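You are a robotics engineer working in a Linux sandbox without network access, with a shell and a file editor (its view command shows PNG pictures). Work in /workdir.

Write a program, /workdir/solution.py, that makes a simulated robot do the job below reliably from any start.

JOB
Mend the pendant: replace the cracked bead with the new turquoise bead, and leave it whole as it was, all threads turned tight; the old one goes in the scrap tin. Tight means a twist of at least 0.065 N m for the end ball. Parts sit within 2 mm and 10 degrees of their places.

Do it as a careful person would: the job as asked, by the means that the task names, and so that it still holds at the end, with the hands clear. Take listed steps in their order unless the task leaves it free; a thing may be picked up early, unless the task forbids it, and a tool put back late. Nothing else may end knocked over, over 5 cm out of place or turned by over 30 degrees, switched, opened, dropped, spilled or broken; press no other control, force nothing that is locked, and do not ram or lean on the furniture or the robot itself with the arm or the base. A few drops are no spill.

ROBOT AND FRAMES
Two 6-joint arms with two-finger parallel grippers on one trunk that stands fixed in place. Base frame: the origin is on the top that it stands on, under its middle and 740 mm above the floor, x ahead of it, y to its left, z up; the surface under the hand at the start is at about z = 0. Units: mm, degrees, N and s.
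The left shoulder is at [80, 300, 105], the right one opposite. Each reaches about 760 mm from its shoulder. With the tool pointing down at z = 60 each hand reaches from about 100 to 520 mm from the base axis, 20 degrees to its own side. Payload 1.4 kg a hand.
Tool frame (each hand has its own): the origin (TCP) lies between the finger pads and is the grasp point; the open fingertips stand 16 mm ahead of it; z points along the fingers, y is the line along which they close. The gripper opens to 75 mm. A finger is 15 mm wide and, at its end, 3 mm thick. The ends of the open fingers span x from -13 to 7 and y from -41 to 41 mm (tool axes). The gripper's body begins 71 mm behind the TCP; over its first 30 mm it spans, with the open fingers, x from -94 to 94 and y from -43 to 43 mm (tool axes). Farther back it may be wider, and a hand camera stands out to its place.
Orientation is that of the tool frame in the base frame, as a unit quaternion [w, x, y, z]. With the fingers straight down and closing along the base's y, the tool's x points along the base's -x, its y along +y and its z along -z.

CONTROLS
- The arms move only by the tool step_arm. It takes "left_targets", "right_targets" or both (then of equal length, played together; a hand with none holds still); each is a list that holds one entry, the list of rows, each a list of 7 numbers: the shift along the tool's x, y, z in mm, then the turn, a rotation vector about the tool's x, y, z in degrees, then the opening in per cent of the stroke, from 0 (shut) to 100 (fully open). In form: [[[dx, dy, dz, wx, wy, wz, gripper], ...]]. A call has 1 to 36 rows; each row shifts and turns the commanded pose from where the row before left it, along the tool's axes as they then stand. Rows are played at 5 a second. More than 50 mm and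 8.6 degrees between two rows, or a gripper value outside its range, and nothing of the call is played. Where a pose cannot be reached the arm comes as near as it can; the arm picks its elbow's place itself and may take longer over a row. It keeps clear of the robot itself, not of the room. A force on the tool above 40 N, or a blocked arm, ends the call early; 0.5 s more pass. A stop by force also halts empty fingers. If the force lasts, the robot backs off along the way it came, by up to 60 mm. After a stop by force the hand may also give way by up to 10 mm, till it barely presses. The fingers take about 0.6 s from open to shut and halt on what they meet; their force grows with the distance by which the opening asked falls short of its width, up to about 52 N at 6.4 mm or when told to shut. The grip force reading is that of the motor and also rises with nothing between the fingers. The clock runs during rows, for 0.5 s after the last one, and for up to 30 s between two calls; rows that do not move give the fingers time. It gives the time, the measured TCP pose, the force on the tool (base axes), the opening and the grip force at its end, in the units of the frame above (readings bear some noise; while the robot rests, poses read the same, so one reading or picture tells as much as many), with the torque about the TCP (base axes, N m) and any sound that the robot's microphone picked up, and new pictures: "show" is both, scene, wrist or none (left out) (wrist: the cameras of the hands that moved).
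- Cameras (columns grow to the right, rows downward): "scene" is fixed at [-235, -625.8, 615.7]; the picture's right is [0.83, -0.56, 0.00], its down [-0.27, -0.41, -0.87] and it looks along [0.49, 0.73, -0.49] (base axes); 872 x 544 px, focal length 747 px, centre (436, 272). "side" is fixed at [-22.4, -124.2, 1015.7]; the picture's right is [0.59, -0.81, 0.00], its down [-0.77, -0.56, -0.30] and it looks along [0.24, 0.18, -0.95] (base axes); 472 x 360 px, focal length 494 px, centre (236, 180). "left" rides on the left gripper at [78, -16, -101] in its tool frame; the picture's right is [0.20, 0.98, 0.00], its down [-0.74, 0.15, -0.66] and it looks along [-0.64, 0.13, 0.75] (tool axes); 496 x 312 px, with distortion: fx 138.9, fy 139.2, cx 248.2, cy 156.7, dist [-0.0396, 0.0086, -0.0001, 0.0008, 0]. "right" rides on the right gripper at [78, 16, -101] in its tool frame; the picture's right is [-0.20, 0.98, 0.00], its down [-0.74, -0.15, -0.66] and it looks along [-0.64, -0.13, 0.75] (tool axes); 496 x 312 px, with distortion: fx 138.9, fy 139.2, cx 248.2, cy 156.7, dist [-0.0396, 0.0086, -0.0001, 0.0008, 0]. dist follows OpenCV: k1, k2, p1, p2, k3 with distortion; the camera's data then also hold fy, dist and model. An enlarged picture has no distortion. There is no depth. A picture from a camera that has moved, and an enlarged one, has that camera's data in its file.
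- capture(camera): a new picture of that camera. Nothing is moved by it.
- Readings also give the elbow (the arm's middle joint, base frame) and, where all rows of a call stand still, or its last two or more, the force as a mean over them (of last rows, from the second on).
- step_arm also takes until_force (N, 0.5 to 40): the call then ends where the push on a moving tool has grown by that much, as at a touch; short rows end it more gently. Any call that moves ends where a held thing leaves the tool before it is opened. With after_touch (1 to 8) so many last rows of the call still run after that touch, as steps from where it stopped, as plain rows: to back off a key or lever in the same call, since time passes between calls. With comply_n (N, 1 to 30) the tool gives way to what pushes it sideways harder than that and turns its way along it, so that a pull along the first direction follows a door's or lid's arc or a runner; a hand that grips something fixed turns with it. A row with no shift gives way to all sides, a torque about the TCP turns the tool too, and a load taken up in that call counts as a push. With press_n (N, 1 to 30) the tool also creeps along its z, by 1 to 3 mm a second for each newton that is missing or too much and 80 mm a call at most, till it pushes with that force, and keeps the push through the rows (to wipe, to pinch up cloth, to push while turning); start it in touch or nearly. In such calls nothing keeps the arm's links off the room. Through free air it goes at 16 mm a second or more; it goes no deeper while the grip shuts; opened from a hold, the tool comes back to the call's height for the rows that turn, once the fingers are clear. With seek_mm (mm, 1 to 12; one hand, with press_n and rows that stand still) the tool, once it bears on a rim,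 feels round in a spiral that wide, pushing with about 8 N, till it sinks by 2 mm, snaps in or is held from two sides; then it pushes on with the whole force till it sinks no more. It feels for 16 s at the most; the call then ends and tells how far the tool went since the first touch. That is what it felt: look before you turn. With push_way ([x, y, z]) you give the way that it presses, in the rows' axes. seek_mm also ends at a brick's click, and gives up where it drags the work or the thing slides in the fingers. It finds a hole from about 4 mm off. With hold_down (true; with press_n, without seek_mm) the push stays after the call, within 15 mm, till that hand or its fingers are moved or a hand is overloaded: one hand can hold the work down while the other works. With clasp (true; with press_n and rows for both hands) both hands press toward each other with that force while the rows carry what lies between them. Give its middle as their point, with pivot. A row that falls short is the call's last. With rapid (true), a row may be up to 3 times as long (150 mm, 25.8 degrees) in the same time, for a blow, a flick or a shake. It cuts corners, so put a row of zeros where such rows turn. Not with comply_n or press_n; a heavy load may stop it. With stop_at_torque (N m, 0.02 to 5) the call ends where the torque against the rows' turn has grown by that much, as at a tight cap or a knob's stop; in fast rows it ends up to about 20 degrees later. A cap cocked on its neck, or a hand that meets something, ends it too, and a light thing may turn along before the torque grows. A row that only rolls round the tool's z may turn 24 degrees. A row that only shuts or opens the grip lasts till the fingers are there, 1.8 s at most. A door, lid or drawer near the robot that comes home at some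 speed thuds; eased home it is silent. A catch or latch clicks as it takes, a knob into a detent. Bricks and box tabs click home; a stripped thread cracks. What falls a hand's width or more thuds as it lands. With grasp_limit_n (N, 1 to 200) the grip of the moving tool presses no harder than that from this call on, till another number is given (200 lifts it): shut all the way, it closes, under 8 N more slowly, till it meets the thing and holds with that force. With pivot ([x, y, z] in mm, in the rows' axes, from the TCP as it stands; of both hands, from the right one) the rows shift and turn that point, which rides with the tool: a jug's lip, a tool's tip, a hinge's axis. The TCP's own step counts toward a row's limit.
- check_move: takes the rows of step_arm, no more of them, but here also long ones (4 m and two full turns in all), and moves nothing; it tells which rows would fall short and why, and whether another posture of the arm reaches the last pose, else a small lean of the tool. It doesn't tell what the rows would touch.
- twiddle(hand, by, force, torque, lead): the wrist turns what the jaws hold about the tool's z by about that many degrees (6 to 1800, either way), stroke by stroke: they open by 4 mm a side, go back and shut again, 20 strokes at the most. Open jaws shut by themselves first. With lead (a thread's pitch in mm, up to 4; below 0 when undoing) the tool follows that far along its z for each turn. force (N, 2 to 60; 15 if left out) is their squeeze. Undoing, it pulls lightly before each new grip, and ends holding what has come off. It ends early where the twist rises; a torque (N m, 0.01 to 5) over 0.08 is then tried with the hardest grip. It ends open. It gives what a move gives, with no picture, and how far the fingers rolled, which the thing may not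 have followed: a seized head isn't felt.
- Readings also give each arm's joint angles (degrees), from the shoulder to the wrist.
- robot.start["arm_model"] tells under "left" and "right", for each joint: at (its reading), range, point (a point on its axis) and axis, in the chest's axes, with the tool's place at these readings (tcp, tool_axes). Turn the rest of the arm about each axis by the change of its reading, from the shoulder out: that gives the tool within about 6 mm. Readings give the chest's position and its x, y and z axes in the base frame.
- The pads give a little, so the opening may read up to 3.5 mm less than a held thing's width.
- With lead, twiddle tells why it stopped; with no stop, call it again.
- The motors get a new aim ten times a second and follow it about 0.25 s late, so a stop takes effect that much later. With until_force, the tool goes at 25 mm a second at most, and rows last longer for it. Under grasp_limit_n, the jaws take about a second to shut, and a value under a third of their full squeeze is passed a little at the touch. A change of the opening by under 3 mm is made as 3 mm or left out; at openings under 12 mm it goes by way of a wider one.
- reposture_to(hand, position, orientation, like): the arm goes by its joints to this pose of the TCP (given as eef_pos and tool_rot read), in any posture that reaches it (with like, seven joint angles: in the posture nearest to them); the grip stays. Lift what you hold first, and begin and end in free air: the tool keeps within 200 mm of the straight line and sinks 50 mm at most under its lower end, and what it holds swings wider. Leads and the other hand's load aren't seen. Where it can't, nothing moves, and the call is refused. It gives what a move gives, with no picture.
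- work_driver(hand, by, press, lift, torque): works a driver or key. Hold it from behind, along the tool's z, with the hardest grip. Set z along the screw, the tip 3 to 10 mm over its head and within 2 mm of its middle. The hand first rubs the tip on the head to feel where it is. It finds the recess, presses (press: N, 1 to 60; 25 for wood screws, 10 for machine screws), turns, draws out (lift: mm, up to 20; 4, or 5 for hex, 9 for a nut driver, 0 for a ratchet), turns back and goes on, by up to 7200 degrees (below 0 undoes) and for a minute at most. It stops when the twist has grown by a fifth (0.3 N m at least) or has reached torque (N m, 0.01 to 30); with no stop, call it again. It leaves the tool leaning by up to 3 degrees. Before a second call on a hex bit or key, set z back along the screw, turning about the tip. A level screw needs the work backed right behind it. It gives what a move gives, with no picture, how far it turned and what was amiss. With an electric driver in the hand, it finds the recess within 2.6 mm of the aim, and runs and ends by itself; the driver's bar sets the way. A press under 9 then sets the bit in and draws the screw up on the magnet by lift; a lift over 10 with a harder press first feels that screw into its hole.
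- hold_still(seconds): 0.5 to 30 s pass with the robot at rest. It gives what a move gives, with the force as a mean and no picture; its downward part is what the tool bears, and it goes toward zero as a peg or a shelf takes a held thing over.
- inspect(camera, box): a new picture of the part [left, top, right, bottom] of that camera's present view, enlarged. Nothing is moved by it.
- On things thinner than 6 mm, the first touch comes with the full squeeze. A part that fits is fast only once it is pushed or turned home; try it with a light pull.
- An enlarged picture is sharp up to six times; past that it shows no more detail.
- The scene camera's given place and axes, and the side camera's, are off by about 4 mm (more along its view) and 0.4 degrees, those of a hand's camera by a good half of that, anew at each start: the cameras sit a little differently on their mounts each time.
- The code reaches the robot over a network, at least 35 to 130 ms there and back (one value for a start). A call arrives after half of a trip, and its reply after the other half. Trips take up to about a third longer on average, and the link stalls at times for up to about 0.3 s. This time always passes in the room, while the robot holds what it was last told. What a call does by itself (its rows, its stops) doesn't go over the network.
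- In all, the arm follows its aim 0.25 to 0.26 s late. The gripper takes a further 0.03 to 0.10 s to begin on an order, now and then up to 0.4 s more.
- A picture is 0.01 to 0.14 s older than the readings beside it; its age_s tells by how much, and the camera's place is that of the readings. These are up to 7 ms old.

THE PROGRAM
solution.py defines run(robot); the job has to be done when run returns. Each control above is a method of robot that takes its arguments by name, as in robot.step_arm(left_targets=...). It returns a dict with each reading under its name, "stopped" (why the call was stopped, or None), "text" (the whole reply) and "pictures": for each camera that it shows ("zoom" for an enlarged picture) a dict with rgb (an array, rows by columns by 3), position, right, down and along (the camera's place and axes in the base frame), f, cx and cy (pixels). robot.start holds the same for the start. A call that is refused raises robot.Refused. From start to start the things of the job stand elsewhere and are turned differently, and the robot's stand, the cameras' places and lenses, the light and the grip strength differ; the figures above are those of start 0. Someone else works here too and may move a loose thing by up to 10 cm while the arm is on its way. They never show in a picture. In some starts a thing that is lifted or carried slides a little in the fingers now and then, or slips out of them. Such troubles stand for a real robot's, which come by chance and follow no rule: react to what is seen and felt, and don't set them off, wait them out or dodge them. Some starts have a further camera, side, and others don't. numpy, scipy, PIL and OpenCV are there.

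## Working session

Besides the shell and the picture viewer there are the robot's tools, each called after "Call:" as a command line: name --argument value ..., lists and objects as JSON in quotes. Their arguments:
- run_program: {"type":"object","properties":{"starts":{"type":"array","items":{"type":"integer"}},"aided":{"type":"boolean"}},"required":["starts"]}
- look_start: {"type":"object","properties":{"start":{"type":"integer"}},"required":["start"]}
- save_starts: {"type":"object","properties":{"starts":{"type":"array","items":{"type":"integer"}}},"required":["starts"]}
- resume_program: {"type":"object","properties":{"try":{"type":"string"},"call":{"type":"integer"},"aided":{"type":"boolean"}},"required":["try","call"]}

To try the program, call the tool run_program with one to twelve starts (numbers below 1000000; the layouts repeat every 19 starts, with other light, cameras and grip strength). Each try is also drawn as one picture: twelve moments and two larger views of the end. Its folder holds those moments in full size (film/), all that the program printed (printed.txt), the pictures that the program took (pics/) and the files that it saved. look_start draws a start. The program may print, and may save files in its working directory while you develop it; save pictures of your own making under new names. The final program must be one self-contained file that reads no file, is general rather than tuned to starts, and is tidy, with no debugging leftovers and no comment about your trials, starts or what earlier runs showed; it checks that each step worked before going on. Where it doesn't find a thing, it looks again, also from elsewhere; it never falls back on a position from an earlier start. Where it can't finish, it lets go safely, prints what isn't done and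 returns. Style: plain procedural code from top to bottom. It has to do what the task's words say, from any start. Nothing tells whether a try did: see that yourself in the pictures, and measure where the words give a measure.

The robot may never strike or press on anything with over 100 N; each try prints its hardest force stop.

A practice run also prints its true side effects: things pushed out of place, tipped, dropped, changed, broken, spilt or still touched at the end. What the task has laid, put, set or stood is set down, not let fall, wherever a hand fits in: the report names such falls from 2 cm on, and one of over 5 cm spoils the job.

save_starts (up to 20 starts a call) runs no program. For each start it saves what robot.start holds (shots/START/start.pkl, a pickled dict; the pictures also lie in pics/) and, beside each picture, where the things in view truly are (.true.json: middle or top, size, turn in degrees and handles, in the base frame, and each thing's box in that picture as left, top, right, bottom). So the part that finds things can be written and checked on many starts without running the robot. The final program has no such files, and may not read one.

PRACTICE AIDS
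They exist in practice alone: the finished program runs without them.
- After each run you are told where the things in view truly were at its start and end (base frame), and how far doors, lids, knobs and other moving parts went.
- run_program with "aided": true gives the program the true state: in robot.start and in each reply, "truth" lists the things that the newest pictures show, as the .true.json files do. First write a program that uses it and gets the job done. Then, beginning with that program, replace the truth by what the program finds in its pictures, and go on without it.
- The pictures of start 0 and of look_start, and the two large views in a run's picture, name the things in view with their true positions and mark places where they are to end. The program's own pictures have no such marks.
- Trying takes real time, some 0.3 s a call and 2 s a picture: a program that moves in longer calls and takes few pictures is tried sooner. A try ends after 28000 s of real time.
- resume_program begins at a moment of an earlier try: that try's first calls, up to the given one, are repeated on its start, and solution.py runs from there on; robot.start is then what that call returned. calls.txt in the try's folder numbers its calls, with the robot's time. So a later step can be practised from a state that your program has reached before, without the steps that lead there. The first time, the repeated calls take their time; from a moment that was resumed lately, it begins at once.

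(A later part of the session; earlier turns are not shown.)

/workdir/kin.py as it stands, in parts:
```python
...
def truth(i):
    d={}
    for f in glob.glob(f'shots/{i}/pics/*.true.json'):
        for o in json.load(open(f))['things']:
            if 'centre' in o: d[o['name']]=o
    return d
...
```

```bash
cd /workdir && cat src/e_plan.py src/f_look.py
```

```text
# ---------------------------------------------------------------- keeping clear of things

TRAVEL_HEIGHT = 172.0


def rod(start, end, radius):
    """A rod as a row of spheres: x, y, z and radius."""
    count = int(length(np.subtract(end, start)) / 12) + 2
    return np.c_[np.linspace(start, end, count), np.full(count, radius)]


def other_arm(job, arm):
    return job.arms["left" if arm.side == "right" else "right"]


def arm_spheres(arm):
    position, axes = tool_pose(arm)
    elbow, wrist = arm.reply[arm.side + "_elbow"], position - 220 * axes[:, 2]
    return np.vstack([rod(above(arm.points[0], 105), elbow, 45), rod(elbow, wrist, 45), rod(wrist, position, 100)])


def obstacles(job, arm, goal=(0.0, 0.0)):
    """What the hand must keep clear of, apart from the parts at its goal."""
    spheres = [rod([0, 0, 0], [0, 0, 70], 55), rod([0, 0, 60], [-90, 0, 400], 38), arm_spheres(other_arm(job, arm))]
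    spheres += [rod(above(each.points[0], 0), above(each.points[0], 105), 52) for each in job.arms.values()]
    pendant = job.pendant
    spheres += [rod(above(pendant, 20), above(pendant, 30), 30),
                np.c_[above(pendant, 0) + ring(48, 5, 24), np.full(24, 10)]]
    if length(pendant - goal[:2]) > 1:
        spheres.append(rod(above(pendant, 50), above(pendant, 122), 12))
    spheres += [np.r_[centre, part.radius] for part, centre in job.lying.items() if length(centre[:2] - goal[:2]) > 1]
    for place, points in ((job.leaflet, on_leaflet(np.arange(-210, 211, 14), np.arange(0, 304, 15))),
                          (job.tray, frame(68, 58, 11, 30)), (job.tin, np.vstack([ring(r, 16, 60) for r in (44, 58)]))):
        if place is not None:
            spheres.append(np.c_[placed(points, place), np.full(len(points), 2.0)])
    return np.vstack(spheres)


def clearance(arm, spheres, position, axes, gap):
    """The hand's least distance from the obstacles; boxes stand for its fingers, camera and wrist."""
    half = gap / 2
    boxes = np.array([[-14, 7, half + 5, 6, 16], [-30, 8, half + 14, -15, 6], [-55, 9, half + 22, -32, -15],
                      [-96, 10, max(half + 32, 48), -80, -32], [0, 100, 35, -122, -82], [-80, -8, 36, -300, -80]])
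    low, high = boxes[:, [0, 2, 3]] * [1, -1, 1], boxes[:, [1, 2, 4]]
    local = ((spheres[:, :3] - position) @ axes)[:, None]
    to_boxes = length(np.maximum(np.maximum(low - local, local - high), 0)).min(axis=1)
    wrist = position + axes @ [-44, 0, -160]
    to_motor = length(spheres[:, :3] - wrist - 65 * unit(above(wrist - arm.points[0], 0))) - 42
    return (np.minimum(to_boxes, to_motor) - spheres[:, 3]).min()


def posture(arm, position, axes):
    """True joint angles for a pose anywhere, and how far they miss it."""
    swing = (bearing(arm, position) - bearing(arm, arm.tcp)) * arm.axes[0][2]
    return inverse(arm, position, axes, arm.at + np.eye(6)[0] * swing)


def reachable(arm, position, axes):
    """Whether the joints reach a pose from above, and the robot finds it clear of itself."""
    joints, misses = zip(*[posture(arm, position + UP * rise, axes) for rise in (35, -4)])
    if max(misses) > 0.5:
        return False
    way = np.linspace(arm.joints + arm.slack, joints[0] - arm.offset, 4)
    verdict = arm.robot.check_move(**rows_through(arm, [*way, joints[1] - arm.offset]))["text"]
    SAY('check_move', verdict[:150], quiet='in reach' in verdict)
    return not re.search(r"fall short: row [\d, ]*4", verdict)


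def choose_grip(job, arm, point, depth, gap, leans):
    """The roll and lean with which the hand best gets at a point from above, and how much room it has there."""
    spheres, choices = obstacles(job, arm, point), []
    for lean, roll in grid(leans, np.arange(-105, 106, 15)):
        axes = hand_axes(arm, point, roll, lean)
        position = point - depth * axes[:, 2]
        room = min(clearance(arm, spheres, position + UP * rise, axes, gap) + rise / 8 for rise in (0, 30, 60))
        cost = 2 * lean + 0.1 * abs(roll) + 40 * np.exp(-room / 10) + 200 * (room < 2)
        choices.append((cost, roll, lean, room, position, axes))
    for _, roll, lean, room, position, axes in sorted(choices, key=lambda choice: choice[0]):
        if reachable(arm, position, axes):
            return roll, lean, room
    return 0.0, leans[0], -np.inf


def travel(job, arm, position, roll=0.0, lean=0.0):
    """Go to a pose by the simplest way that is clear: straight, over the top, or drawn in toward the foot."""
    start, start_axes = tool_pose(arm)
    local = hand_axes(arm, start).T @ start_axes
    here = np.r_[start, np.degrees(np.arctan2(-local[0, 1], local[1, 1])), np.degrees(np.arcsin(local[2, 0]))]
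    there = np.r_[position, roll, lean]
    high = [np.r_[end[:2], max(end[2], TRAVEL_HEIGHT), end[3:]] for end in (here, there)]
    routes = [[here, np.r_[there[:2], max(here[2], there[2]), there[3:]], there] if here[2] > there[2] else
              [here, np.r_[here[:2], there[2], here[3:]], there], [here, *high, there]]
    for radius, swing in grid([260, 200], [0, -12, 12]):
        angle = np.radians(bearing(arm, start) + swing)
        inner = np.r_[arm.points[0][:2] + radius * np.array([np.cos(angle), np.sin(angle)]), TRAVEL_HEIGHT, here[3], 0]
        routes.append([here, inner, high[1], there])
    spheres, choices = obstacles(job, arm), []
    for route in routes:
        steps = []
        for first, second in zip(route, route[1:]):
            count = int(np.ceil(max(length(second[:3] - first[:3]) / 16, np.abs(second - first)[3:].max() / 3.5)))
            steps += [first + share * (second - first) for share in eased(count + 1)] if count else []
        poses = [(step[:3], hand_axes(arm, step, *step[3:])) for step in steps or [there]]
        rooms = np.array([clearance(arm, spheres, *pose, arm.gap) for pose in [(start, start_axes)] + poses])
        wanted = np.minimum(min(rooms[0], 40.0), rooms[-1]) if job.calibrated else min(rooms[0], 45.0, rooms[-1])
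        choices.append((min(rooms.min() - min(wanted, 14.0 if job.calibrated else 45.0) + 2, 0.0), poses))
    poses = max(choices, key=lambda choice: choice[0])[1]
    follow(arm, joint_path(arm, poses))


def make_way(job, arm, place):
    """If the other arm is in the way to a place, draw it in and raise it.  There may be a wall beside it."""
    other, axes = other_arm(job, arm), hand_axes(arm, place)
    room = min(clearance(arm, arm_spheres(other), above(place, height), axes, 75) for height in (20, TRAVEL_HEIGHT))
    if room < 30 and not other.raised:
        other.raised = True
        travel(job, other, above(other.points[0], TRAVEL_HEIGHT) + [210, 0, 0])
        joints, raised = other.joints, np.array([0.0, -15.0, 55.0, 30.0, 90.0, 0.0])
        follow(other, [joints + share * (raised - joints) for share in eased(24)])


# ---------------------------------------------------------------- looking at the work

TABLE_MIDDLE = np.array([300.0, 0.0])


def pin(job, height):
    return above(job.pendant, height)


def centre_of(job, part):
    return pin(job, part.seat) if part in job.stack else job.lying[part]


def measure_stack(job, arm, parts, spread):
    blocks = [(held_centre(arm), arm.held.radius + 1.0)] if arm.held else []
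    blocks += [(pin(job, part.seat + 1.0), part.radius + 1.0) for part in job.stack if part.seat > parts[-1].seat]
    return measure(arm, parts, pin(job, np.mean([part.seat for part in parts])), spread, blocks)


def beads(job):
    return [part for part in job.stack if part is not BALL]


def sight_pendant(job, arm, spread=(3.0, 4.0)):
    """Measure the beads on the pin where they are expected, and correct the pendant's place."""
    fit = measure_stack(job, arm, beads(job), spread)
    if not fit:
        job.unsure.add("pendant")
        raise Setback("the pendant isn't where it was")
    job.pendant = at_height(fit, np.mean([part.seat for part in beads(job)]))[:2]


def sight_part(job, arm, part, spread):
    if part in job.stack:
        return sight_pendant(job, arm, spread)
    fit = measure(arm, [part], job.lying[part], spread)
    if not fit:
        job.unsure.add(part)
        raise Setback("the %s isn't where it was" % part.name)
    job.lying[part] = at_height(fit, job.lying[part][2])
    return fit


def before_leaflet(job, places, margin):
    """Which places are at least so far from the ground that the leaflet stands on."""
    across, behind, _ = ((np.c_[places[:, :2], 0 * places[:, 0]] - above(job.leaflet, 0))
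                         @ rotation(UP * job.leaflet[2])).T
    return (behind < -margin) | (np.abs(across) > 210 + margin)


def floor_at(job, place):
    inside = np.abs((above(place, 0) - above(job.tray, 0)) @ rotation(UP * job.tray[2]))[:2] < [70, 60]
    return TRAY_FLOOR if inside.all() else TIN_FLOOR if length(place[:2] - job.tin[:2]) < 45 else 0.0


def view_over(job, arm, place, roll=0.0):
    """A wide view of a place, from as nearly over it as there is room."""
    make_way(job, arm, place)
    outward, spheres = unit(above(place[:2] - arm.points[0][:2], 0)), obstacles(job, arm)
    for back in sorted(range(-160, 400, 20), key=lambda back: abs(back - 25)):
        position = above(place, TRAVEL_HEIGHT) - back * outward
        axes = hand_axes(arm, position, roll)
        if clearance(arm, spheres, position, axes, arm.gap) > 20 and posture(arm, position, axes)[1] < 15:
            travel(job, arm, position, roll)
            break
    view = hand_picture(arm)
    if arm.gains is None:
        arm.gains = wood_gains(view)
    return view


def lookouts(last):
    """Where to look for a thing, and with what roll: at its last place, then all over the table."""
    spots = sorted(grid([120, 280, 440], [-240, 0, 240]), key=lambda spot: length(spot - last[:2]))
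    return [(last, roll) for roll in (0, 90, -90)] + [(spot, 0) for spot in spots]


def first_look(job, robot):
    """Find the pendant and the leaflet roughly, and pick the nearer arm."""
    job.views = [fixed_picture(robot.start["pictures"][name]) for name in ("scene", "side")
                 if name in robot.start["pictures"]]
    job.pendant = search(job, job.views[:1], pendant_pattern(job.stack), TABLE_MIDDLE, 450, 5)[0][:2]

    def faces_pendant(places):
        front = placed(np.array([[0.0, -1.0, 0.0]]), places * [0, 0, 1])[:, 0, :2]
        return (front * unit(job.pendant - places[:, :2])).sum(axis=1) > 0.3

    job.leaflet = search(job, job.views, LEAFLET, TABLE_MIDDLE, 450, 16, np.arange(0, 360, 6.0), faces_pendant)[0]
    return min(job.arms.values(), key=lambda arm: length(arm.points[0][:2] - job.pendant))


def find_pendant(job, arm):
    last = job.pendant
    for place, roll in lookouts(last):
        view = view_over(job, arm, place, roll)
        found, score = search(job, [view], pendant_pattern(job.stack), place, 160, 4,
                              allowed=lambda places: before_leaflet(job, places, 20))
        job.pendant, parts = found[:2], beads(job)[-2:]
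        fit = score > 0.2 and measure_stack(job, arm, parts, (9.0, 16.0))
        SAY('pendant', found, score, bool(fit), quiet=bool(fit))
        if fit:
            return view, parts, fit
        job.pendant = last
    raise Setback("the pendant is nowhere to be seen")


def get_bearings(job, arm):
    """Find the pendant and look at it from several sides, to calibrate the arm and its camera there."""
    view, parts, fit = find_pendant(job, arm)
    job.prior, job.sightings = np.r_[arm.offset, arm.mount, arm.backlash, job.pendant], []
    views, fingers = [view], []
    note_sighting(job, arm, parts, fit)
    if not job.calibrated:
        measure_friction(arm)
    outward = unit(above(job.pendant - arm.points[0][:2], 0))
    for back, height, roll in ((15, 168, 0), (5, 162, -95), (0, 160, -20), (0, 160, 95), (0, 158, 20)):
        travel(job, arm, pin(job, height) - back * outward, roll)
        parts = beads(job) if job.ball_loose else job.stack
        fit = measure_stack(job, arm, parts, (7.0, 8.0))
        if fit:
            note_sighting(job, arm, parts, fit)
        if not job.calibrated:
            position, axes = tool_pose(arm)
            fingers.append(hand_picture(arm, position + axes @ [5.5, 0, 16], 4.5, nominal=True))
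            views.append(hand_picture(arm))
    if len(job.sightings) < 5 or not fit:
        raise Setback("the pendant isn't where it was")
    if not job.calibrated:
        find_fingertips(arm, fingers)
        calibrate(job, arm)
        survey(job, job.views + [place_picture(arm, view) for view in views])
    job.calibrated, job.lean = True, stroke_lean(job, arm)
    job.unsure.discard("pendant")


def find_tray(job, views, around, reach):
    return search(job, views, TRAY, around, reach, 10, np.arange(0, 180, 10.0),
                  lambda places: before_leaflet(job, places, 50))


def survey(job, views):
    """Place the other things from all the views so far."""
    job.leaflet = search(job, views, LEAFLET, job.leaflet, 30, 5, job.leaflet[2] + np.arange(-8, 9, 2.0))[0]
    job.tray = find_tray(job, views, TABLE_MIDDLE, 450)[0]
    job.tin = search(job, views, TIN, TABLE_MIDDLE, 450, 8, allowed=lambda places: before_leaflet(job, places, 35))[0]
    place = search(job, views, part_pattern(NEW), TABLE_MIDDLE, 450, 4,
                   allowed=lambda places: before_leaflet(job, places, 8))[0]
    job.lying[NEW] = above(place, floor_at(job, place) + NEW.half)
    job.unsure.add(NEW)
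    SAY('survey', job.leaflet, job.tray, job.tin, place, quiet=True)


def find_tin(job, arm):
    for place, roll in lookouts(job.tin):
        found, score = search(job, [view_over(job, arm, place, roll)], TIN, place, 160, 5,
                              allowed=lambda places: before_leaflet(job, places, 35))
        SAY('tin', found, score, quiet=score > 0.55)
        if score > 0.4:
            job.tin = found
            return
    raise Setback("the scrap tin is nowhere to be seen")


def find_part(job, arm, part):
    """Look for a loose part by its colour, and try each likely spot for its outline."""
    last = job.lying.pop(part)
    for place, roll in lookouts(last):
        view = view_over(job, arm, place, roll)
        tray, score = find_tray(job, [view], place, 200)
        SAY('tray', tray, score, quiet=True)
        if score > 0.5:
            job.tray = tray
        tried = [centre[:2] for centre in job.lying.values()] + [job.pendant]

        def allowed(places):
            return before_leaflet(job, places, 4) & (length(places[:, None, :2] - tried).min(axis=1) > 13)

        for _ in range(3):
            found, score = search(job, [view], part_pattern(part), place, 220, 3, allowed=allowed)
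            centre = above(found, floor_at(job, found) + part.half)
            fit = score > 0.25 and measure(arm, [part], centre, (9.0, 12.0))
            SAY('part', part.name, found, score, fit and fit.middle, quiet=bool(fit) and score > 0.6)
            if fit and fit.tint > 0.3 and abs(fit.middle[2] - centre[2]) < 30:
                job.lying[part] = at_height(fit, centre[2])
                job.unsure.discard(part)
                return
            tried.append(found[:2])
    job.lying[part] = last
    raise Setback("the %s is nowhere to be seen" % part.name)
```

```bash
cd /workdir && cat src/g_act.py src/h_job.py; cat dbg.py; cat sub.py
```

```text
# ---------------------------------------------------------------- taking and placing parts

BEAD_SQUEEZE = 25.0
FINGERTIPS = np.array([[7.0, 0.0, 14.5], [-7.0, 0.0, 14.5]])


def grip_depth(part):
    """How far ahead of the tool's origin a part's centre is held."""
    return 11.2 if part is BALL else 10.0


def open_gap(part):
    return 2 * part.radius + 14


def open_round(arm, part):
    arm.held = None
    set_fingers(arm, open_gap(part))


def close_on(arm, part, squeeze):
    set_fingers(arm, 0, grasp_limit_n=squeeze)
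    if not grips(arm, part):
        open_round(arm, part)
        raise Setback("the fingers missed the " + part.name)


def lift(arm, rise, pace):
    position, axes = tool_pose(arm)
    line_to(arm, position + UP * rise, axes, pace)


def seen_hold(arm, height=None):
    """Where the camera sees the held part, in the tool's axes.

    If its height isn't known, its distance is the median of what was thought, of what its size
    tells, and of where the line of sight passes midway between the fingers.
    """
    fit = measure(arm, [arm.held], held_centre(arm), (4.0, 0.0))
    SAY('no hold fit', quiet=bool(fit))
    if not fit:
        return arm.hold
    position, axes = tool_pose(arm)
    lens = (fit.picture.position - position) @ axes
    sight = (fit.middle - fit.picture.position) @ axes
    if height is None:
        hold = lens + sight * np.median([(arm.hold[2] - lens[2]) / sight[2], 1.0, -lens[1] / sight[1]])
    else:
        hold = (at_height(fit, height) - position) @ axes
    SAY('hold', arm.held.name, height, hold, 'was', arm.hold, 'size', (lens + sight)[2], 'y', (lens - sight * lens[1] / sight[1])[2], arm.gap, quiet=height is not None or abs(hold[2] - arm.hold[2]) < 2)
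    return hold if abs(hold[1]) < 0.8 else arm.hold


def touch_floor(job, arm, part):
    """With the open fingers round a loose part, feel for what it lies on."""
    feel(arm, -25, 5.0)
    relax(arm)
    position, axes = tool_pose(arm)
    SAY('floor', (position + FINGERTIPS @ axes.T)[:, 2].min(), job.lying[part][2] - part.half, quiet=True)
    job.lying[part][2] = (position + FINGERTIPS @ axes.T)[:, 2].min() + part.half
    lift(arm, 6, 3.0)
    sight_part(job, arm, part, (5.0, 4.0))


def take(job, arm, part):
    """Grip a part from above and lift it clear."""
    open_round(arm, part)
    centre, on_pin = centre_of(job, part), part in job.stack
    roll, lean, room = choose_grip(job, arm, centre, grip_depth(part), arm.gap, np.arange(job.lean, 41, 5))
    if room < -10:
        raise Setback("the %s is out of reach" % part.name)
    axes = hand_axes(arm, centre, roll, lean)
    behind = -grip_depth(part) * axes[:, 2]
    top = max(centre[2] + 25, PIN_TOP + 12) if on_pin else centre[2] + 32
    travel(job, arm, above(centre, top) + behind, roll, lean)
    for rise, spread in ((14.0, (9.0, 8.0)), (6.0, (3.0, 4.0))):
        sight_part(job, arm, part, spread)
        line_to(arm, centre_of(job, part) + UP * rise + behind, axes, 4.0)
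    if not on_pin:
        touch_floor(job, arm, part)
    for _ in range(3):
        line_to(arm, centre_of(job, part) + behind, axes, 3.0)
        sight_part(job, arm, part, (2.0, 4.0))
        settle_at(arm, centre_of(job, part) + behind, axes, 0.7)
        SAY('take', part.name, roll, lean, room, centre_of(job, part), quiet=True)
        close_on(arm, part, BEAD_SQUEEZE)
        position, tool_axes = tool_pose(arm)
        arm.held, arm.hold, arm.lean = part, (centre_of(job, part) - position) @ tool_axes, lean
        arm.hold = seen_hold(arm, part.seat if on_pin else None)
        if on_pin:
            job.stack.remove(part)
            return lift(arm, PIN_TOP + 12 + part.half - part.seat, 2.5)
        if arm.hold[2] < grip_depth(part) + 2.5:
            del job.lying[part]
            return lift(arm, 30, 6.0)
        job.lying[part] = held_centre(arm)
        open_round(arm, part)
    raise Setback("the fingers don't get down round the " + part.name)


def free_spot(job, arm):
    """A bare place on the table near the pendant, where the hand has room."""
    spheres = obstacles(job, arm)
    places = grid(np.arange(110, 520, 15), np.arange(-300, 301, 15), [0])
    room = length(places[:, None, :2] - spheres[spheres[:, 2] < 60, :2]).min(axis=1)
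    reach = length(places[:, :2] - arm.points[0][:2])
    costs = (length(places[:, :2] - job.pendant) - 3 * np.minimum(room, 55) + 0.5 * np.abs(reach - 300)
             - 1.5 * np.minimum(length(places), 210))
    allowed = (room > 30) & before_leaflet(job, places, 70) & (length(places[:, :2] - job.tray[:2]) > 80)
    for place in places[allowed][np.argsort(costs[allowed])]:
        if choose_grip(job, arm, above(place, 7), 11.0, 36.0, [arm.lean])[2] > 12:
            return place
    raise Setback("there is no free place on the table")


def hover_over(job, arm, place, floor):
    """Carry the held part to a little above a place; gives the tool's axes."""
    centre = above(place, floor + arm.held.half)
    roll, lean, _ = choose_grip(job, arm, centre, arm.hold[2], open_gap(arm.held), [arm.lean])
    axes = hand_axes(arm, centre, roll, lean)
    travel(job, arm, centre + UP * 35 - axes @ arm.hold, roll, lean)
    return axes


def put_down(job, arm, place, floor, axes):
    part, centre, arm.hold = arm.held, above(place, floor + arm.held.half), seen_hold(arm)
    line_to(arm, centre + UP * 8 - axes @ arm.hold, axes, 5.0)
    feel(arm, -25, 5.0)
    relax(arm)
    SAY('down', part.name, held_centre(arm) - centre, quiet=True)
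    job.lying[part] = held_centre(arm)
    open_round(arm, part)
    lift(arm, 30, 6.0)
    sight_part(job, arm, part, (6.0, 8.0))


def set_on_pin(job, arm, roll, is_on):
    """Lower the held part onto the pin until `is_on`, told how deep it went, agrees; gives the tool's axes.

    A part that comes to rest on the pin's end is at a known height, which shows better how it's held.
    """
    part, axes = arm.held, hand_axes(arm, pin(job, 0), roll, arm.lean)
    touch = PIN_TOP + part.half
    travel(job, arm, pin(job, touch + 18) - axes @ arm.hold, roll, arm.lean)
    sight_pendant(job, arm, (6.0, 8.0))
    arm.hold = seen_hold(arm)
    for aside in ([0, 0, 0], [0, 0, 0], [1.4, 0, 0], [-1.4, 0, 0], [0, 1.2, 0], [0, -1.2, 0]):
        line_to(arm, pin(job, touch + 4) + axes @ (aside - arm.hold), axes, 4.0)
        sight_pendant(job, arm)
        settle_at(arm, pin(job, touch + 4) + axes @ (aside - arm.hold), axes, 0.35)
        feel(arm, -11)
        relax(arm)
        depth = touch - held_centre(arm)[2]
        SAY('pin', part.name, aside, (held_centre(arm) - pin(job, touch)) @ axes, quiet=depth > 4 and not any(aside))
        resting = seen_hold(arm, touch) if depth < 3 else arm.hold
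        if is_on(depth):
            return axes
        arm.hold = resting
        line_to(arm, above(held_centre(arm), touch + 5) - axes @ arm.hold, axes, 3.0)
    raise Setback("the %s doesn't go onto the pin" % part.name)


# ---------------------------------------------------------------- the thread

SWING = 100.0
BALL_SQUEEZE = 35.0
TIGHT = 0.1    # N m as read, which includes the wrist's friction


def stroke_path(job, arm, turn, rise, shares):
    """Joint angles that turn the hand clockwise about the pin."""
    position, axes = tool_pose(arm)
    turns = [rotation(-UP * turn * share) for share in shares]
    return joint_path(arm, [(pin(job, rise * share) + matrix @ (position - pin(job, 0)), matrix @ axes)
                            for share, matrix in zip(shares, turns)])


def stroke(job, arm, turn, rise=0.0):
    follow(arm, stroke_path(job, arm, turn, rise, eased(int(abs(turn) / 4.5) + 2)))


def stroke_lean(job, arm):
    """The least lean with which the wrist can swing both ways over the pin."""
    def cost(lean):
        return lean + 3 * max(posture(arm, pin(job, 139), hand_axes(arm, pin(job, 0), roll, lean))[1]
                              for roll in np.linspace(-SWING, SWING, 9))
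    return min(np.arange(0.0, 11.0, 2.0), key=cost)


def reach_round_ball(job, arm, roll):
    open_round(arm, BALL)
    axes = hand_axes(arm, pin(job, 0), roll, job.lean)
    travel(job, arm, pin(job, BALL.seat + 16) - grip_depth(BALL) * axes[:, 2], roll, job.lean)
    sight_pendant(job, arm, (6.0, 8.0))


def grip_ball(job, arm, height, roll, squeeze):
    """Take hold of the ball on its thread; the open fingers are round it already."""
    axes = hand_axes(arm, pin(job, 0), roll, job.lean)
    sight_pendant(job, arm)
    target = pin(job, height) - grip_depth(BALL) * axes[:, 2]
    line_to(arm, target, axes, 3.0)
    settle_at(arm, target, axes, 0.7)
    close_on(arm, BALL, squeeze)


def unscrew_ball(job, arm):
    """Turn the ball back stroke by stroke, until it follows a light pull."""
    reach_round_ball(job, arm, SWING)
    job.ball_loose = True
    for count in range(16):
        height = BALL.seat + min(0.25 * count, 2.0)
        grip_ball(job, arm, height, SWING, BALL_SQUEEZE)
        depth = tool_pose(arm)[0][2] - height
        stroke(job, arm, -2 * SWING, 0.3)
        if feel(arm, 5):
            SAY('off', count, quiet=count == 7)
            job.stack.remove(BALL)
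            arm.held, arm.hold, arm.lean = BALL, np.array([0.0, 0.0, depth + 1.0]), job.lean
            return lift(arm, 12, 4.0)
        relax(arm)
        stroke(job, arm, 12, depth + height - tool_pose(arm)[0][2])
        open_round(arm, BALL)
        stroke(job, arm, 2 * SWING - 12, 2.0)
    raise Setback("the end ball doesn't come off")


def start_thread(job, arm):
    """Set the ball on the pin and turn it until it withstands a pull."""
    def caught(depth):
        if not 0 < depth < 6:
            return False
        stroke(job, arm, 2 * SWING, -1.5)
        relax(arm)
        if not feel(arm, 5):
            return True
        lift(arm, 4, 3.0)
        stroke(job, arm, -2 * SWING)
        return False

    set_on_pin(job, arm, -SWING, caught)
    relax(arm)
    job.stack.append(BALL)
    open_round(arm, BALL)
    lift(arm, 12, 4.0)


def turn_until_tight(job, arm):
    """One stroke in small steps, as a single reading of the twist is too noisy; gives its turn and if it got tight."""
    shares, twists = np.arange(1, 61) / 60, []
    targets = np.array(stroke_path(job, arm, 2 * SWING, -0.8, shares)) - arm.offset
    aims = led_aims(arm, targets)
    for first in range(0, len(targets), 2):
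        play_aims(arm, aims[first:first + 3], targets[first:first + 2])
        twists.append(arm.reply[arm.side + "_torque"][2])
        if sum(twists[-4:]) > 4 * TIGHT:
            SAY('tight', len(twists), np.array(twists[-10:]), arm.reply[arm.side + "_grip_force"], TR(arm.robot, 'end', 'pen'))
            return 2 * SWING * shares[first + 1], True
    SAY('screw', np.array(twists), TR(arm.robot, 'end', 'pen'), quiet=np.mean(twists) < 0.05)
    return 2 * SWING, False


def tighten_ball(job, arm):
    """Turn on until the twist is reached twice, from two separate grips.  The fingers slip before it's too much."""
    reach_round_ball(job, arm, -SWING)
    reached = 0
    for count in range(14):
        height = BALL.seat + max(1.8 - 0.27 * count, 0.0)
        grip_ball(job, arm, height, -SWING, BALL_SQUEEZE + 3 * max(count - 8, 0))
        turn, tight = turn_until_tight(job, arm)
        reached += tight
        relax(arm)
        open_round(arm, BALL)
        if reached == 2:
            return lift(arm, 20, 4.0)
        stroke(job, arm, -turn, 2.0)
    raise Setback("the end ball doesn't get tight")


# ---------------------------------------------------------------- the job

def get(job, arm, part):
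    """Have a part in the fingers, wherever it is now."""
    if part in job.unsure:
        find_part(job, arm, part)
    if part is BALL and part in job.stack:
        unscrew_ball(job, arm)
    else:
        take(job, arm, part)


def lay_on_table(job, arm):
    place = free_spot(job, arm)
    put_down(job, arm, place, 0.0, hover_over(job, arm, place, 0.0))


def set_aside(job, arm, part):
    if part in job.unsure:
        find_part(job, arm, part)
    if part in job.stack:
        get(job, arm, part)
        lay_on_table(job, arm)


def scrap(job, arm, part):
    get(job, arm, part)
    for _ in range(3):
        find_tin(job, arm)
        axes = hover_over(job, arm, job.tin, TIN_FLOOR)
        place, score = search(job, [hand_picture(arm)], TIN, job.tin, 40, 3)
        SAY('tin again', place - job.tin, score, quiet=score > 0.5 and length(place - job.tin) < 15)
        if score > 0.3 and length(place - job.tin) < 20:
            job.tin = place
            return put_down(job, arm, job.tin, TIN_FLOOR, axes)
    raise Setback("the scrap tin isn't where it was")


def thread_on(job, arm, part):
    if part in job.unsure:
        find_part(job, arm, part)
    if part not in job.stack:
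        get(job, arm, part)
        roll = choose_grip(job, arm, pin(job, part.seat), arm.hold[2], open_gap(part), [arm.lean])[0]
        axes = set_on_pin(job, arm, roll, lambda depth: depth > 4)
        line_to(arm, above(held_centre(arm), part.seat + 3) - axes @ arm.hold, axes, 2.5)
        feel(arm, -10)
        relax(arm)
        SAY('seat', part.name, held_centre(arm) - pin(job, part.seat), quiet=abs(held_centre(arm)[2] - part.seat) < 2.5)
        job.stack.append(part)
        open_round(arm, part)
        lift(arm, PIN_TOP + 12 - part.seat, 5.0)
    sight_pendant(job, arm)


def screw_on(job, arm, part):
    if part in job.unsure:
        find_part(job, arm, part)
    if part not in job.stack:
        get(job, arm, part)
        start_thread(job, arm)
    tighten_ball(job, arm)


def recover(job, arm):
    """After a setback: note what was dropped, and get the hand clear."""
    part, arm.held = arm.held, None
    relax(arm)
    if part:
        set_fingers(arm, 0)
    if part and grips(arm, part):
        arm.held = part
    else:
        set_fingers(arm, open_gap(NEW))
        if part:
            job.lying[part] = above(held_centre(arm), part.half)
            job.unsure.add(part)
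    lift(arm, max(TRAVEL_HEIGHT - 10 - tool_pose(arm)[0][2], 1.0), 5.0)


def run(robot):
    job = SimpleNamespace(
        arms={side: make_arm(robot, side) for side in ("left", "right")}, stack=[ONYX, SPACER, CRACKED, AMBER, BALL],
        lying={}, unsure={"pendant"}, leaflet=None, tray=None, tin=None, calibrated=False, ball_loose=False)
    arm = first_look(job, robot)
    steps = [(set_aside, BALL), (set_aside, AMBER), (scrap, CRACKED), (thread_on, NEW), (thread_on, AMBER),
             (screw_on, BALL)]
    for step, part in steps:
        for attempt in range(4):
            try:
                if attempt:
                    recover(job, arm)
                if "pendant" in job.unsure:
                    get_bearings(job, arm)
                if arm.held:
                    lay_on_table(job, arm)
                step(job, arm, part)
                break
            except Setback as setback:
                SAY("Setback:", setback, arm.reply['time'], arm.gap, tool_pose(arm)[0], TR(robot, part.name[:3]))
        else:
            print("Not done:", step.__name__, part.name)
            return
    lift(arm, 30, 6.0)
import pickle
np.set_printoptions(precision=2,suppress=True,linewidth=200)
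DBG=[0]
def DEBUG(picture,parts,points,edges,match,tint):
    im=picture.rgb.copy()
    for u in edges: cv2.circle(im,(int(u[0]),int(u[1])),1,(255,0,0),-1)
    cv2.putText(im,f'{DBG[0]} {parts[-1].name} m{match:.2f} t{tint:.2f} n{len(points)}',(4,300),0,.6,(255,255,0),2)
    cv2.imwrite(f'fit{DBG[0]:03d}.png',im[:,:,::-1]); DBG[0]+=1
def TR(robot,*names):
    if 'truth' not in robot.start: return ''
    r=robot.capture(camera='scene'); T={t['name']:t for t in r.get('truth',[]) if 'centre' in t}
    return ' '.join(f"{k[:5]}{tuple(map(int,v['centre']))}y{int(v['yaw'])}t{v['tilt']}" for k,v in T.items() if k[:3] in names)
def ST(arm): r=arm.reply; return f"F{r[arm.side+'_ft_force']} Tz{r[arm.side+'_torque'][2]} gap{arm.gap} g{r[arm.side+'_grip_force']}"
_play=play_aims; LOG=open('moves.txt','w') if __import__('os').getcwd()!='/workdir' else None
def play_aims(arm,aims,passed=(),**o):
    import inspect as I
    try: _play(arm,aims,passed,**o)
    finally:
        r=arm.reply; who='<'.join(f.function for f in I.stack()[1:5] if f.function not in ('follow','run'))
        ex=[l[:150] for l in r['text'].split('\n') if not l.startswith(('left_','right_','chest','time','truth','left joints','right joints'))]
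        a=forward(arm,aims[-1]+arm.offset)[0]; p=tool_pose(arm)[0]
        print(r['time'],who,len(aims)-1,'p',p,'aim-p',a-p,'slack',arm.slack,'j6 %.0f'%arm.motors[5],ST(arm),ex or '',file=LOG,flush=True)
def SAY(*a,quiet=False):
    a=[round(float(x),2) if isinstance(x,float) else x for x in a]
    print('##',*a,file=LOG,flush=True)
    if not quiet: print(*a)
def FEEL(arm,sent,gone): print('   feel sent %.1f gone %.1f'%(sent,gone),ST(arm),file=LOG,flush=True)
_search=search; SN=[0]
def search(job,pictures,pattern,around,reach,step,turns=(0.0,),allowed=None):
    r=_search(job,pictures,pattern,around,reach,step,turns,allowed)
    if LOG:
        name='leaflet' if pattern is LEAFLET else 'tray' if pattern is TRAY else 'tin' if pattern is TIN else pattern[0][0]
        SAY('search',SN[0],name,len(pictures),r[0],r[1],quiet=True)
        pickle.dump(dict(leaflet=job.leaflet,pics=[{k:v for k,v in vars(p).items() if k!='layers'} for p in pictures] if name!='leaflet' and (len(pictures)<3 or name=='tray') else None,around=around,r=r),open(f's{SN[0]:02d}_{name}.pkl','wb')); SN[0]+=1
    return r
def sub(f,a,b,n=1):
    s=open('src/'+f).read(); assert s.count(a)>=1,(f,a); open('src/'+f,'w').write(s.replace(a,b) if n==0 else s.replace(a,b,n))
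def func(f,name,new):
    import re
    s=open('src/'+f).read(); m=re.search(r'^def %s\(.*?(?=^\n\n\S|\Z)'%name,s,re.S|re.M); assert m,(f,name)
    tail=s[m.end():]
    open('src/'+f,'w').write(s[:m.start()]+(new.strip('\n')+'\n' if new else '')+((tail if new else tail[2:]) if tail else '\n\n'))
```

```bash
cd /workdir && grep -H "## floor\|## down\|## hold\|## take" runs/027_*/moves.txt runs/026_*/moves.txt | cut -c6-200 | sed 's/moves.txt:## //' | head -120; ls runs | tail -20
```

```text
027_start10/hold end ball None [-0.45  0.   12.15] was [ 0.    0.   13.09] size 11.55 y 12.15 12.2
027_start10/down end ball [-2.61 -3.44 -0.61]
027_start10/take amber bead 15.0 0.0 39.4 [  73.1  -111.42  112.  ]
027_start10/hold amber bead 112.0 [ 1.85 -0.11  9.88] was [ 1.48 -0.1   9.88] size 10.75 y 9.16 17.8
027_start10/hold amber bead None [1.55 0.   9.83] was [ 1.85 -0.11  9.88] size 8.41 y 9.83 17.8
027_start10/down amber bead [-2.24 -4.08 -1.69]
027_start10/take cracked bead 15.0 0.0 28.5 [  73.   -111.87   94.5 ]
027_start10/hold cracked bead 94.5 [ 1.12 -0.13  9.13] was [0.92 0.11 9.13] size 10.44 y 8.28 21.4
027_start10/hold cracked bead None [ 1.13 -0.07  9.13] was [ 1.12 -0.13  9.13] size 10.29 y 8.63 21.4
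027_start10/down cracked bead [-5.36 -1.61 -2.97]
027_start10/floor 6.98 6.0
027_start10/take turquoise bead 90.0 0.0 24.63 [183.21  95.65  16.48]
027_start10/hold turquoise bead None [-1.03  0.   10.81] was [ 0.   -0.8   9.73] size 12.3 y 10.81 21.1
027_start10/hold turquoise bead None [-1.06  0.   10.86] was [-1.03  0.   10.81] size 12.36 y 10.86 21.1
027_start10/floor -0.55 -1.69
027_start10/take amber bead 0.0 0.0 18.73 [197.25 -49.23   7.45]
027_start10/hold amber bead None [-0.18  0.   10.91] was [ 0.35 -0.23 10.96] size 9.71 y 10.91 17.7
027_start10/hold amber bead None [ 0.07 -0.02 10.91] was [-0.18  0.   10.91] size 12.19 y 10.75 17.6
027_start10/floor -0.76 -0.61
027_start10/take end ball 0.0 0.0 26.46 [ 182.87 -108.4     4.94]
027_start10/hold end ball None [ 0.27  0.   10.29] was [ 0.33 -0.09 10.49] size 10.07 y 10.29 12.3
027_start10/hold end ball None [ 0.24  0.07 10.29] was [ 0.27  0.   10.29] size 9.21 y 10.74 12.2
027_start10/hold end ball 130.7 [1.68 0.25 8.35] was [ 0.24  0.07 10.29] size 10.43 y 10.04 12.2
027_start3/hold end ball None [-2.14 -0.23 11.81] was [ 0.    0.   11.81] size 20.97 y 10.41 12.2
027_start3/down end ball [-1.34 -1.51  2.15]
027_start3/take amber bead 0.0 0.0 46.0 [180.58 -41.94 112.  ]
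027_start3/hold amber bead 112.0 [ 0.53  0.03 10.87] was [ 0.44 -0.16 10.87] size 12.69 y 11.07 17.8
027_start3/hold amber bead None [ 0.43 -0.06 10.87] was [ 0.53  0.03 10.87] size 13.24 y 10.52 17.8
027_start3/down amber bead [-0.26 -2.86  2.5 ]
027_start3/take cracked bead 0.0 0.0 28.5 [179.83 -41.9   94.5 ]
027_start3/hold cracked bead 94.5 [-0.16 -0.09  8.54] was [ 0.27 -0.45  8.54] size 8.01 y 7.98 21.5
027_start3/hold cracked bead None [ 0.16 -0.18  8.54] was [-0.16 -0.09  8.54] size 10.55 y 7.46 21.5
027_start3/down cracked bead [-3.67 -2.88 -1.26]
027_start3/floor 6.88 6.0
027_start3/take turquoise bead 105.0 0.0 9.37 [194.48 168.21  16.38]
027_start3/hold turquoise bead None [-0.53  0.    8.49] was [-0.12  0.67  8.18] size 10.04 y 8.49 21.5
027_start3/hold turquoise bead None [-0.61  0.    8.55] was [-0.53  0.    8.49] size 10.52 y 8.55 21.5
027_start3/floor 3.99 2.5
027_start3/take amber bead -60.0 0.0 23.46 [ 110.09 -139.01   11.99]
027_start3/hold amber bead None [-0.69  0.   11.25] was [ 0.19  0.42 10.36] size 12.32 y 11.25 17.8
027_start3/hold amber bead None [-1.39  0.   11.4 ] was [-0.69  0.   11.25] size 11.85 y 11.4 17.8
027_start3/floor 2.82 2.15
027_start3/take end ball 0.0 0.0 16.99 [107.11  42.18   8.52]
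027_start3/hold end ball None [ 0.5   0.   11.84] was [ 0.88 -0.24 11.76] size 11.84 y 11.86 12.2
027_start3/hold end ball None [-0.54  0.   12.78] was [ 0.5   0.   11.84] size 17.18 y 12.78 12.2
027_start3/hold end ball 130.7 [ 1.71  0.39 10.19] was [-0.54  0.   12.78] size 12.22 y 12.65 12.2
027_start4/hold end ball None [-0.72  0.32 13.06] was [ 0.    0.   13.06] size 20.0 y 10.98 12.2
027_start4/down end ball [-4.46 -0.39  0.02]
027_start4/take amber bead 0.0 9.0 45.22 [430.51 157.71 112.  ]
027_start4/hold amber bead 112.0 [-0.63  0.11 10.06] was [-0.26 -0.15 10.01] size 10.49 y 9.39 17.8
027_start4/hold amber bead None [-0.99 -0.01 10.06] was [-0.63  0.11 10.06] size 9.62 y 10.15 17.8
027_start4/down amber bead [-0.93  0.97  0.51]
027_start4/take cracked bead 0.0 4.0 28.34 [430.23 157.35  94.5 ]
027_start4/hold cracked bead 94.5 [ 2.71  0.17 13.41] was [ 2.39  0.1  13.43] size 14.37 y 12.31 21.7
027_start4/hold cracked bead None [ 2.67  0.09 13.41] was [ 2.71  0.17 13.41] size 14.48 y 12.79 21.7
027_start4/down cracked bead [-1.32  2.16  1.31]
027_start4/floor 7.03 6.0
027_start4/take turquoise bead 0.0 29.0 19.11 [576.86  45.2   16.53]
027_start4/hold turquoise bead None [2.09 0.09 7.25] was [1.53 0.69 7.46] size 7.25 y 6.7 21.7
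027_start4/hold turquoise bead None [1.94 0.22 7.25] was [2.09 0.09 7.25] size 9.15 y 5.88 21.7
027_start4/hold turquoise bead 134.5 [-0.17  0.65 10.03] was [1.94 0.22 7.25] size 8.88 y 6.02 21.7
027_start4/floor 1.94 0.51
027_start4/take amber bead 75.0 4.0 19.22 [319.04 166.32   9.94]
027_start4/hold amber bead None [ 0.38 -0.12 11.23] was [ 0.39 -0.04 11.23] size 10.55 y 12.02 17.1
027_start4/hold amber bead None [ 0.21  0.   11.48] was [ 0.38 -0.12 11.23] size 15.22 y 11.48 17.1
027_start4/hold amber bead 133.0 [ 2.45 -0.46  8.39] was [ 0.21  0.   11.48] size 15.25 y 11.41 17.1
027_start4/hold amber bead 133.0 [-0.56 -0.06 12.26] was [ 2.45 -0.46  8.39] size 12.8 y 12.66 17.1
027_start4/floor 1.4 0.02
027_start4/take end ball -60.0 4.0 22.17 [344.69 223.27   7.1 ]
027_start4/hold end ball None [-0.14  0.   10.89] was [ 0.29  0.14 10.71] size 11.18 y 10.89 12.2
027_start4/hold end ball None [-0.19 -0.04 10.89] was [-0.14  0.   10.89] size 10.18 y 11.15 12.2
027_start4/hold end ball 130.7 [ 2.11 -0.54  7.74] was [-0.19 -0.04 10.89] size 10.66 y 11.23 12.2
027_start8/hold end ball None [-1.39  0.   12.06] was [ 0.   0.  11.9] size 15.13 y 12.06 12.2
027_start8/down end ball [ 1.56 -0.48  4.7 ]
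027_start8/take amber bead 0.0 0.0 46.0 [168.48 -22.94 112.  ]
027_start8/hold amber bead 112.0 [0.29 0.17 9.45] was [-0.28 -0.47  9.45] size 11.94 y 10.58 17.8
027_start8/hold amber bead None [-0.02  0.    9.69] was [0.29 0.17 9.45] size 12.83 y 9.69 17.8
027_start8/down amber bead [-0.25 -3.48 -3.58]
027_start8/take cracked bead 0.0 0.0 28.5 [167.96 -22.98  94.5 ]
027_start8/hold cracked bead 94.5 [-0.18  0.12 10.13] was [-0.26  0.14 10.13] size 10.68 y 10.94 21.3
027_start8/hold cracked bead None [-0.29  0.   10.66] was [-0.18  0.12 10.13] size 12.89 y 10.66 21.3
027_start8/down cracked bead [-3.35 -2.65  0.3 ]
027_start8/floor 11.67 6.0
027_start8/take turquoise bead 75.0 0.0 4.13 [156.87 139.73  21.17]
027_start8/hold turquoise bead None [-3.82  0.75 12.77] was [-0.75 -1.05 10.38] size 12.77 y 17.96 19.9
027_start8/take turquoise bead 75.0 0.0 4.13 [160.08 141.54  18.77]
027_start8/hold turquoise bead None [ 1.03  0.51 10.48] was [ 0.3   0.97 10.16] size 10.48 y 13.85 20.6
027_start8/hold turquoise bead None [-1.34  0.83 10.48] was [ 1.03  0.51 10.48] size 5.26 y 16.1 20.6
027_start8/hold turquoise bead 134.5 [-3.15  0.03 15.14] was [ 1.03  0.51 10.48] size 16.7 y 15.35 20.6
027_start8/floor -3.82 -3.58
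027_start8/take amber bead 0.0 0.0 12.53 [258.94  -3.32   4.18]
027_start8/hold amber bead None [-0.35  0.04  9.07] was [-0.1  -0.12  9.07] size 7.98 y 9.3 17.5
027_start8/hold amber bead None [-0.16 -0.02  9.07] was [-0.35  0.04  9.07] size 9.58 y 8.92 17.5
027_start8/floor 6.12 4.7
027_start8/take end ball -105.0 0.0 18.16 [ 112.92 -121.92   11.82]
027_start8/hold end ball None [-0.84  0.01 13.21] was [ 0.26  0.17 11.88] size 13.21 y 13.28 12.2
027_start8/hold end ball None [-0.83  0.04 13.21] was [-0.84  0.01 13.21] size 12.21 y 13.46 12.2
027_start8/hold end ball 130.7 [ 0.43  0.18 11.47] was [-0.83  0.04 13.21] size 14.29 y 12.68 12.2
021_start2
022_start2
022_start5
023_start2
023_start5
024_start0
024_start1
024_start3
024_start6
025_start3
025_start4
025_start6
025_start7
025_start8
025_start9
026_start7
027_start10
027_start3
027_start4
027_start8
```

```bash
cd /workdir && python - <<'E'
from kin import *
import numpy as np
for i in range(19):
    T=truth(i)
    if i==0: print(type(T), T if isinstance(T,list) else list(T.items())[:3])
    break
E
cat kin.py | head -40
```

```text
<class 'dict'> [('pendant clamp', {'name': 'pendant clamp', 'centre': [116.0, 39.0, 63.0], 'size': [90.0, 70.0, 125.0], 'yaw': -113.0, 'tilt': 0, 'foot_top_z': [0.0, 125.0]}), ('onyx bead', {'name': 'onyx bead', 'centre': [116.0, 39.0, 66.0], 'size': [18.0, 17.0, 15.0], 'yaw': -113.0, 'tilt': 0, 'foot_top_z': [58.0, 73.0]}), ('spacer bead', {'name': 'spacer bead', 'centre': [116.0, 39.0, 79.0], 'size': [14.0, 13.0, 12.0], 'yaw': -113.0, 'tilt': 0, 'foot_top_z': [73.0, 85.0]})]
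import numpy as np, pickle, json, glob
from scipy.spatial.transform import Rotation as Rot
def quat(q): return Rot.from_quat([q[1],q[2],q[3],q[0]]).as_matrix()
def fk(model,q):
    p=np.array(model['tcp'],float); R=np.array(model['tool_axes'],float).T
    for j in (6,5,4,3,1,0):
        a=np.array(model['axis'][j]); a=a/np.linalg.norm(a); o=np.array(model['point'][j])
        M=Rot.from_rotvec(a*np.radians(q[j]-model['at'][j])).as_matrix()
        p=o+M@(p-o); R=M@R
    return p+[0,0,105],R
def truth(i):
    d={}
    for f in glob.glob(f'shots/{i}/pics/*.true.json'):
        for o in json.load(open(f))['things']:
            if 'centre' in o: d[o['name']]=o
    return d
def start(i): return pickle.load(open(f'shots/{i}/start.pkl','rb'))
```

```bash
cd /workdir && python - <<'E'
from kin import *
import numpy as np
print(list(truth(0).keys()))
for i in range(19):
    T=truth(i)
    tray=[v for k,v in T.items() if 'tray' in k][0]; b=[v for k,v in T.items() if 'turq' in k][0]; tin=[v for k,v in T.items() if 'tin' in k][0]; p=T['pendant clamp']
    d=np.array(b['centre'][:2])-tray['centre'][:2]; a=np.radians(tray['yaw'])
    loc=np.array([[np.cos(a),np.sin(a)],[-np.sin(a),np.cos(a)]])@d
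    print(i,'pend',p['centre'][:2],p['yaw'],'bead',b['centre'],'in tray',loc.round(),tray['size'],'tin',tin['centre'][:2],'tilt',b['tilt'])
E
```

```text
['pendant clamp', 'onyx bead', 'spacer bead', 'turquoise bead', 'amber bead', 'end ball', 'cracked bead', 'bead tray', 'scrap tin', 'leaflet']
0 pend [116.0, 39.0] -113.0 bead [262.0, 144.0, 16.0] in tray [49.  7.] [140.0, 120.0, 13.0] tin [285.0, -114.0] tilt 0
1 pend [261.0, 102.0] -82.0 bead [216.0, 189.0, 16.0] in tray [51. -4.] [140.0, 120.0, 13.0] tin [207.0, -84.0] tilt 0
2 pend [144.0, 61.0] -111.0 bead [242.0, 165.0, 16.0] in tray [ 25. -28.] [140.0, 120.0, 13.0] tin [283.0, -64.0] tilt 0
3 pend [173.0, -44.0] -88.0 bead [188.0, 163.0, 16.0] in tray [-18. -29.] [140.0, 120.0, 13.0] tin [200.0, -163.0] tilt 0
4 pend [435.0, 160.0] 141.0 bead [582.0, 50.0, 16.0] in tray [ 5. -3.] [140.0, 120.0, 13.0] tin [292.0, 59.0] tilt 0
5 pend [151.0, 97.0] -101.0 bead [211.0, 240.0, 16.0] in tray [13.  4.] [140.0, 120.0, 13.0] tin [174.0, -64.0] tilt 0
6 pend [129.0, -28.0] -63.0 bead [319.0, 138.0, 10.0] in tray [-23.  90.] [140.0, 120.0, 13.0] tin [223.0, -186.0] tilt 180
7 pend [251.0, 89.0] -110.0 bead [252.0, 246.0, 16.0] in tray [-2. -1.] [140.0, 120.0, 13.0] tin [241.0, -67.0] tilt 0
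8 pend [172.0, -25.0] -103.0 bead [172.0, 136.0, 16.0] in tray [ -2. -42.] [140.0, 120.0, 13.0] tin [207.0, -170.0] tilt 0
9 pend [109.0, 38.0] -76.0 bead [216.0, 139.0, 16.0] in tray [50. 28.] [140.0, 120.0, 13.0] tin [212.0, -123.0] tilt 0
10 pend [81.0, -119.0] -86.0 bead [190.0, 90.0, 16.0] in tray [ -5. -24.] [140.0, 120.0, 13.0] tin [254.0, -228.0] tilt 0
11 pend [214.0, 25.0] -109.0 bead [245.0, 187.0, 16.0] in tray [ 22. -24.] [140.0, 120.0, 13.0] tin [307.0, -135.0] tilt 0
12 pend [260.0, 36.0] -97.0 bead [238.0, 196.0, 16.0] in tray [-2.  6.] [140.0, 120.0, 13.0] tin [268.0, -123.0] tilt 0
13 pend [146.0, 58.0] -69.0 bead [276.0, 240.0, 16.0] in tray [16. 28.] [140.0, 120.0, 13.0] tin [285.0, -42.0] tilt 0
14 pend [119.0, 118.0] -71.0 bead [229.0, 318.0, 16.0] in tray [-18. -43.] [140.0, 120.0, 13.0] tin [300.0, -5.0] tilt 0
15 pend [131.0, 69.0] -64.0 bead [238.0, 322.0, 16.0] in tray [-43. -12.] [140.0, 120.0, 13.0] tin [264.0, -9.0] tilt 0
16 pend [219.0, 51.0] -94.0 bead [288.0, 163.0, 16.0] in tray [34. 16.] [140.0, 120.0, 13.0] tin [267.0, -67.0] tilt 0
17 pend [131.0, 76.0] -83.0 bead [238.0, 279.0, 16.0] in tray [-30. -30.] [140.0, 120.0, 13.0] tin [276.0, -17.0] tilt 0
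18 pend [212.0, 41.0] -62.0 bead [242.0, 146.0, 16.0] in tray [ 44. -28.] [140.0, 120.0, 13.0] tin [257.0, -119.0] tilt 0
```

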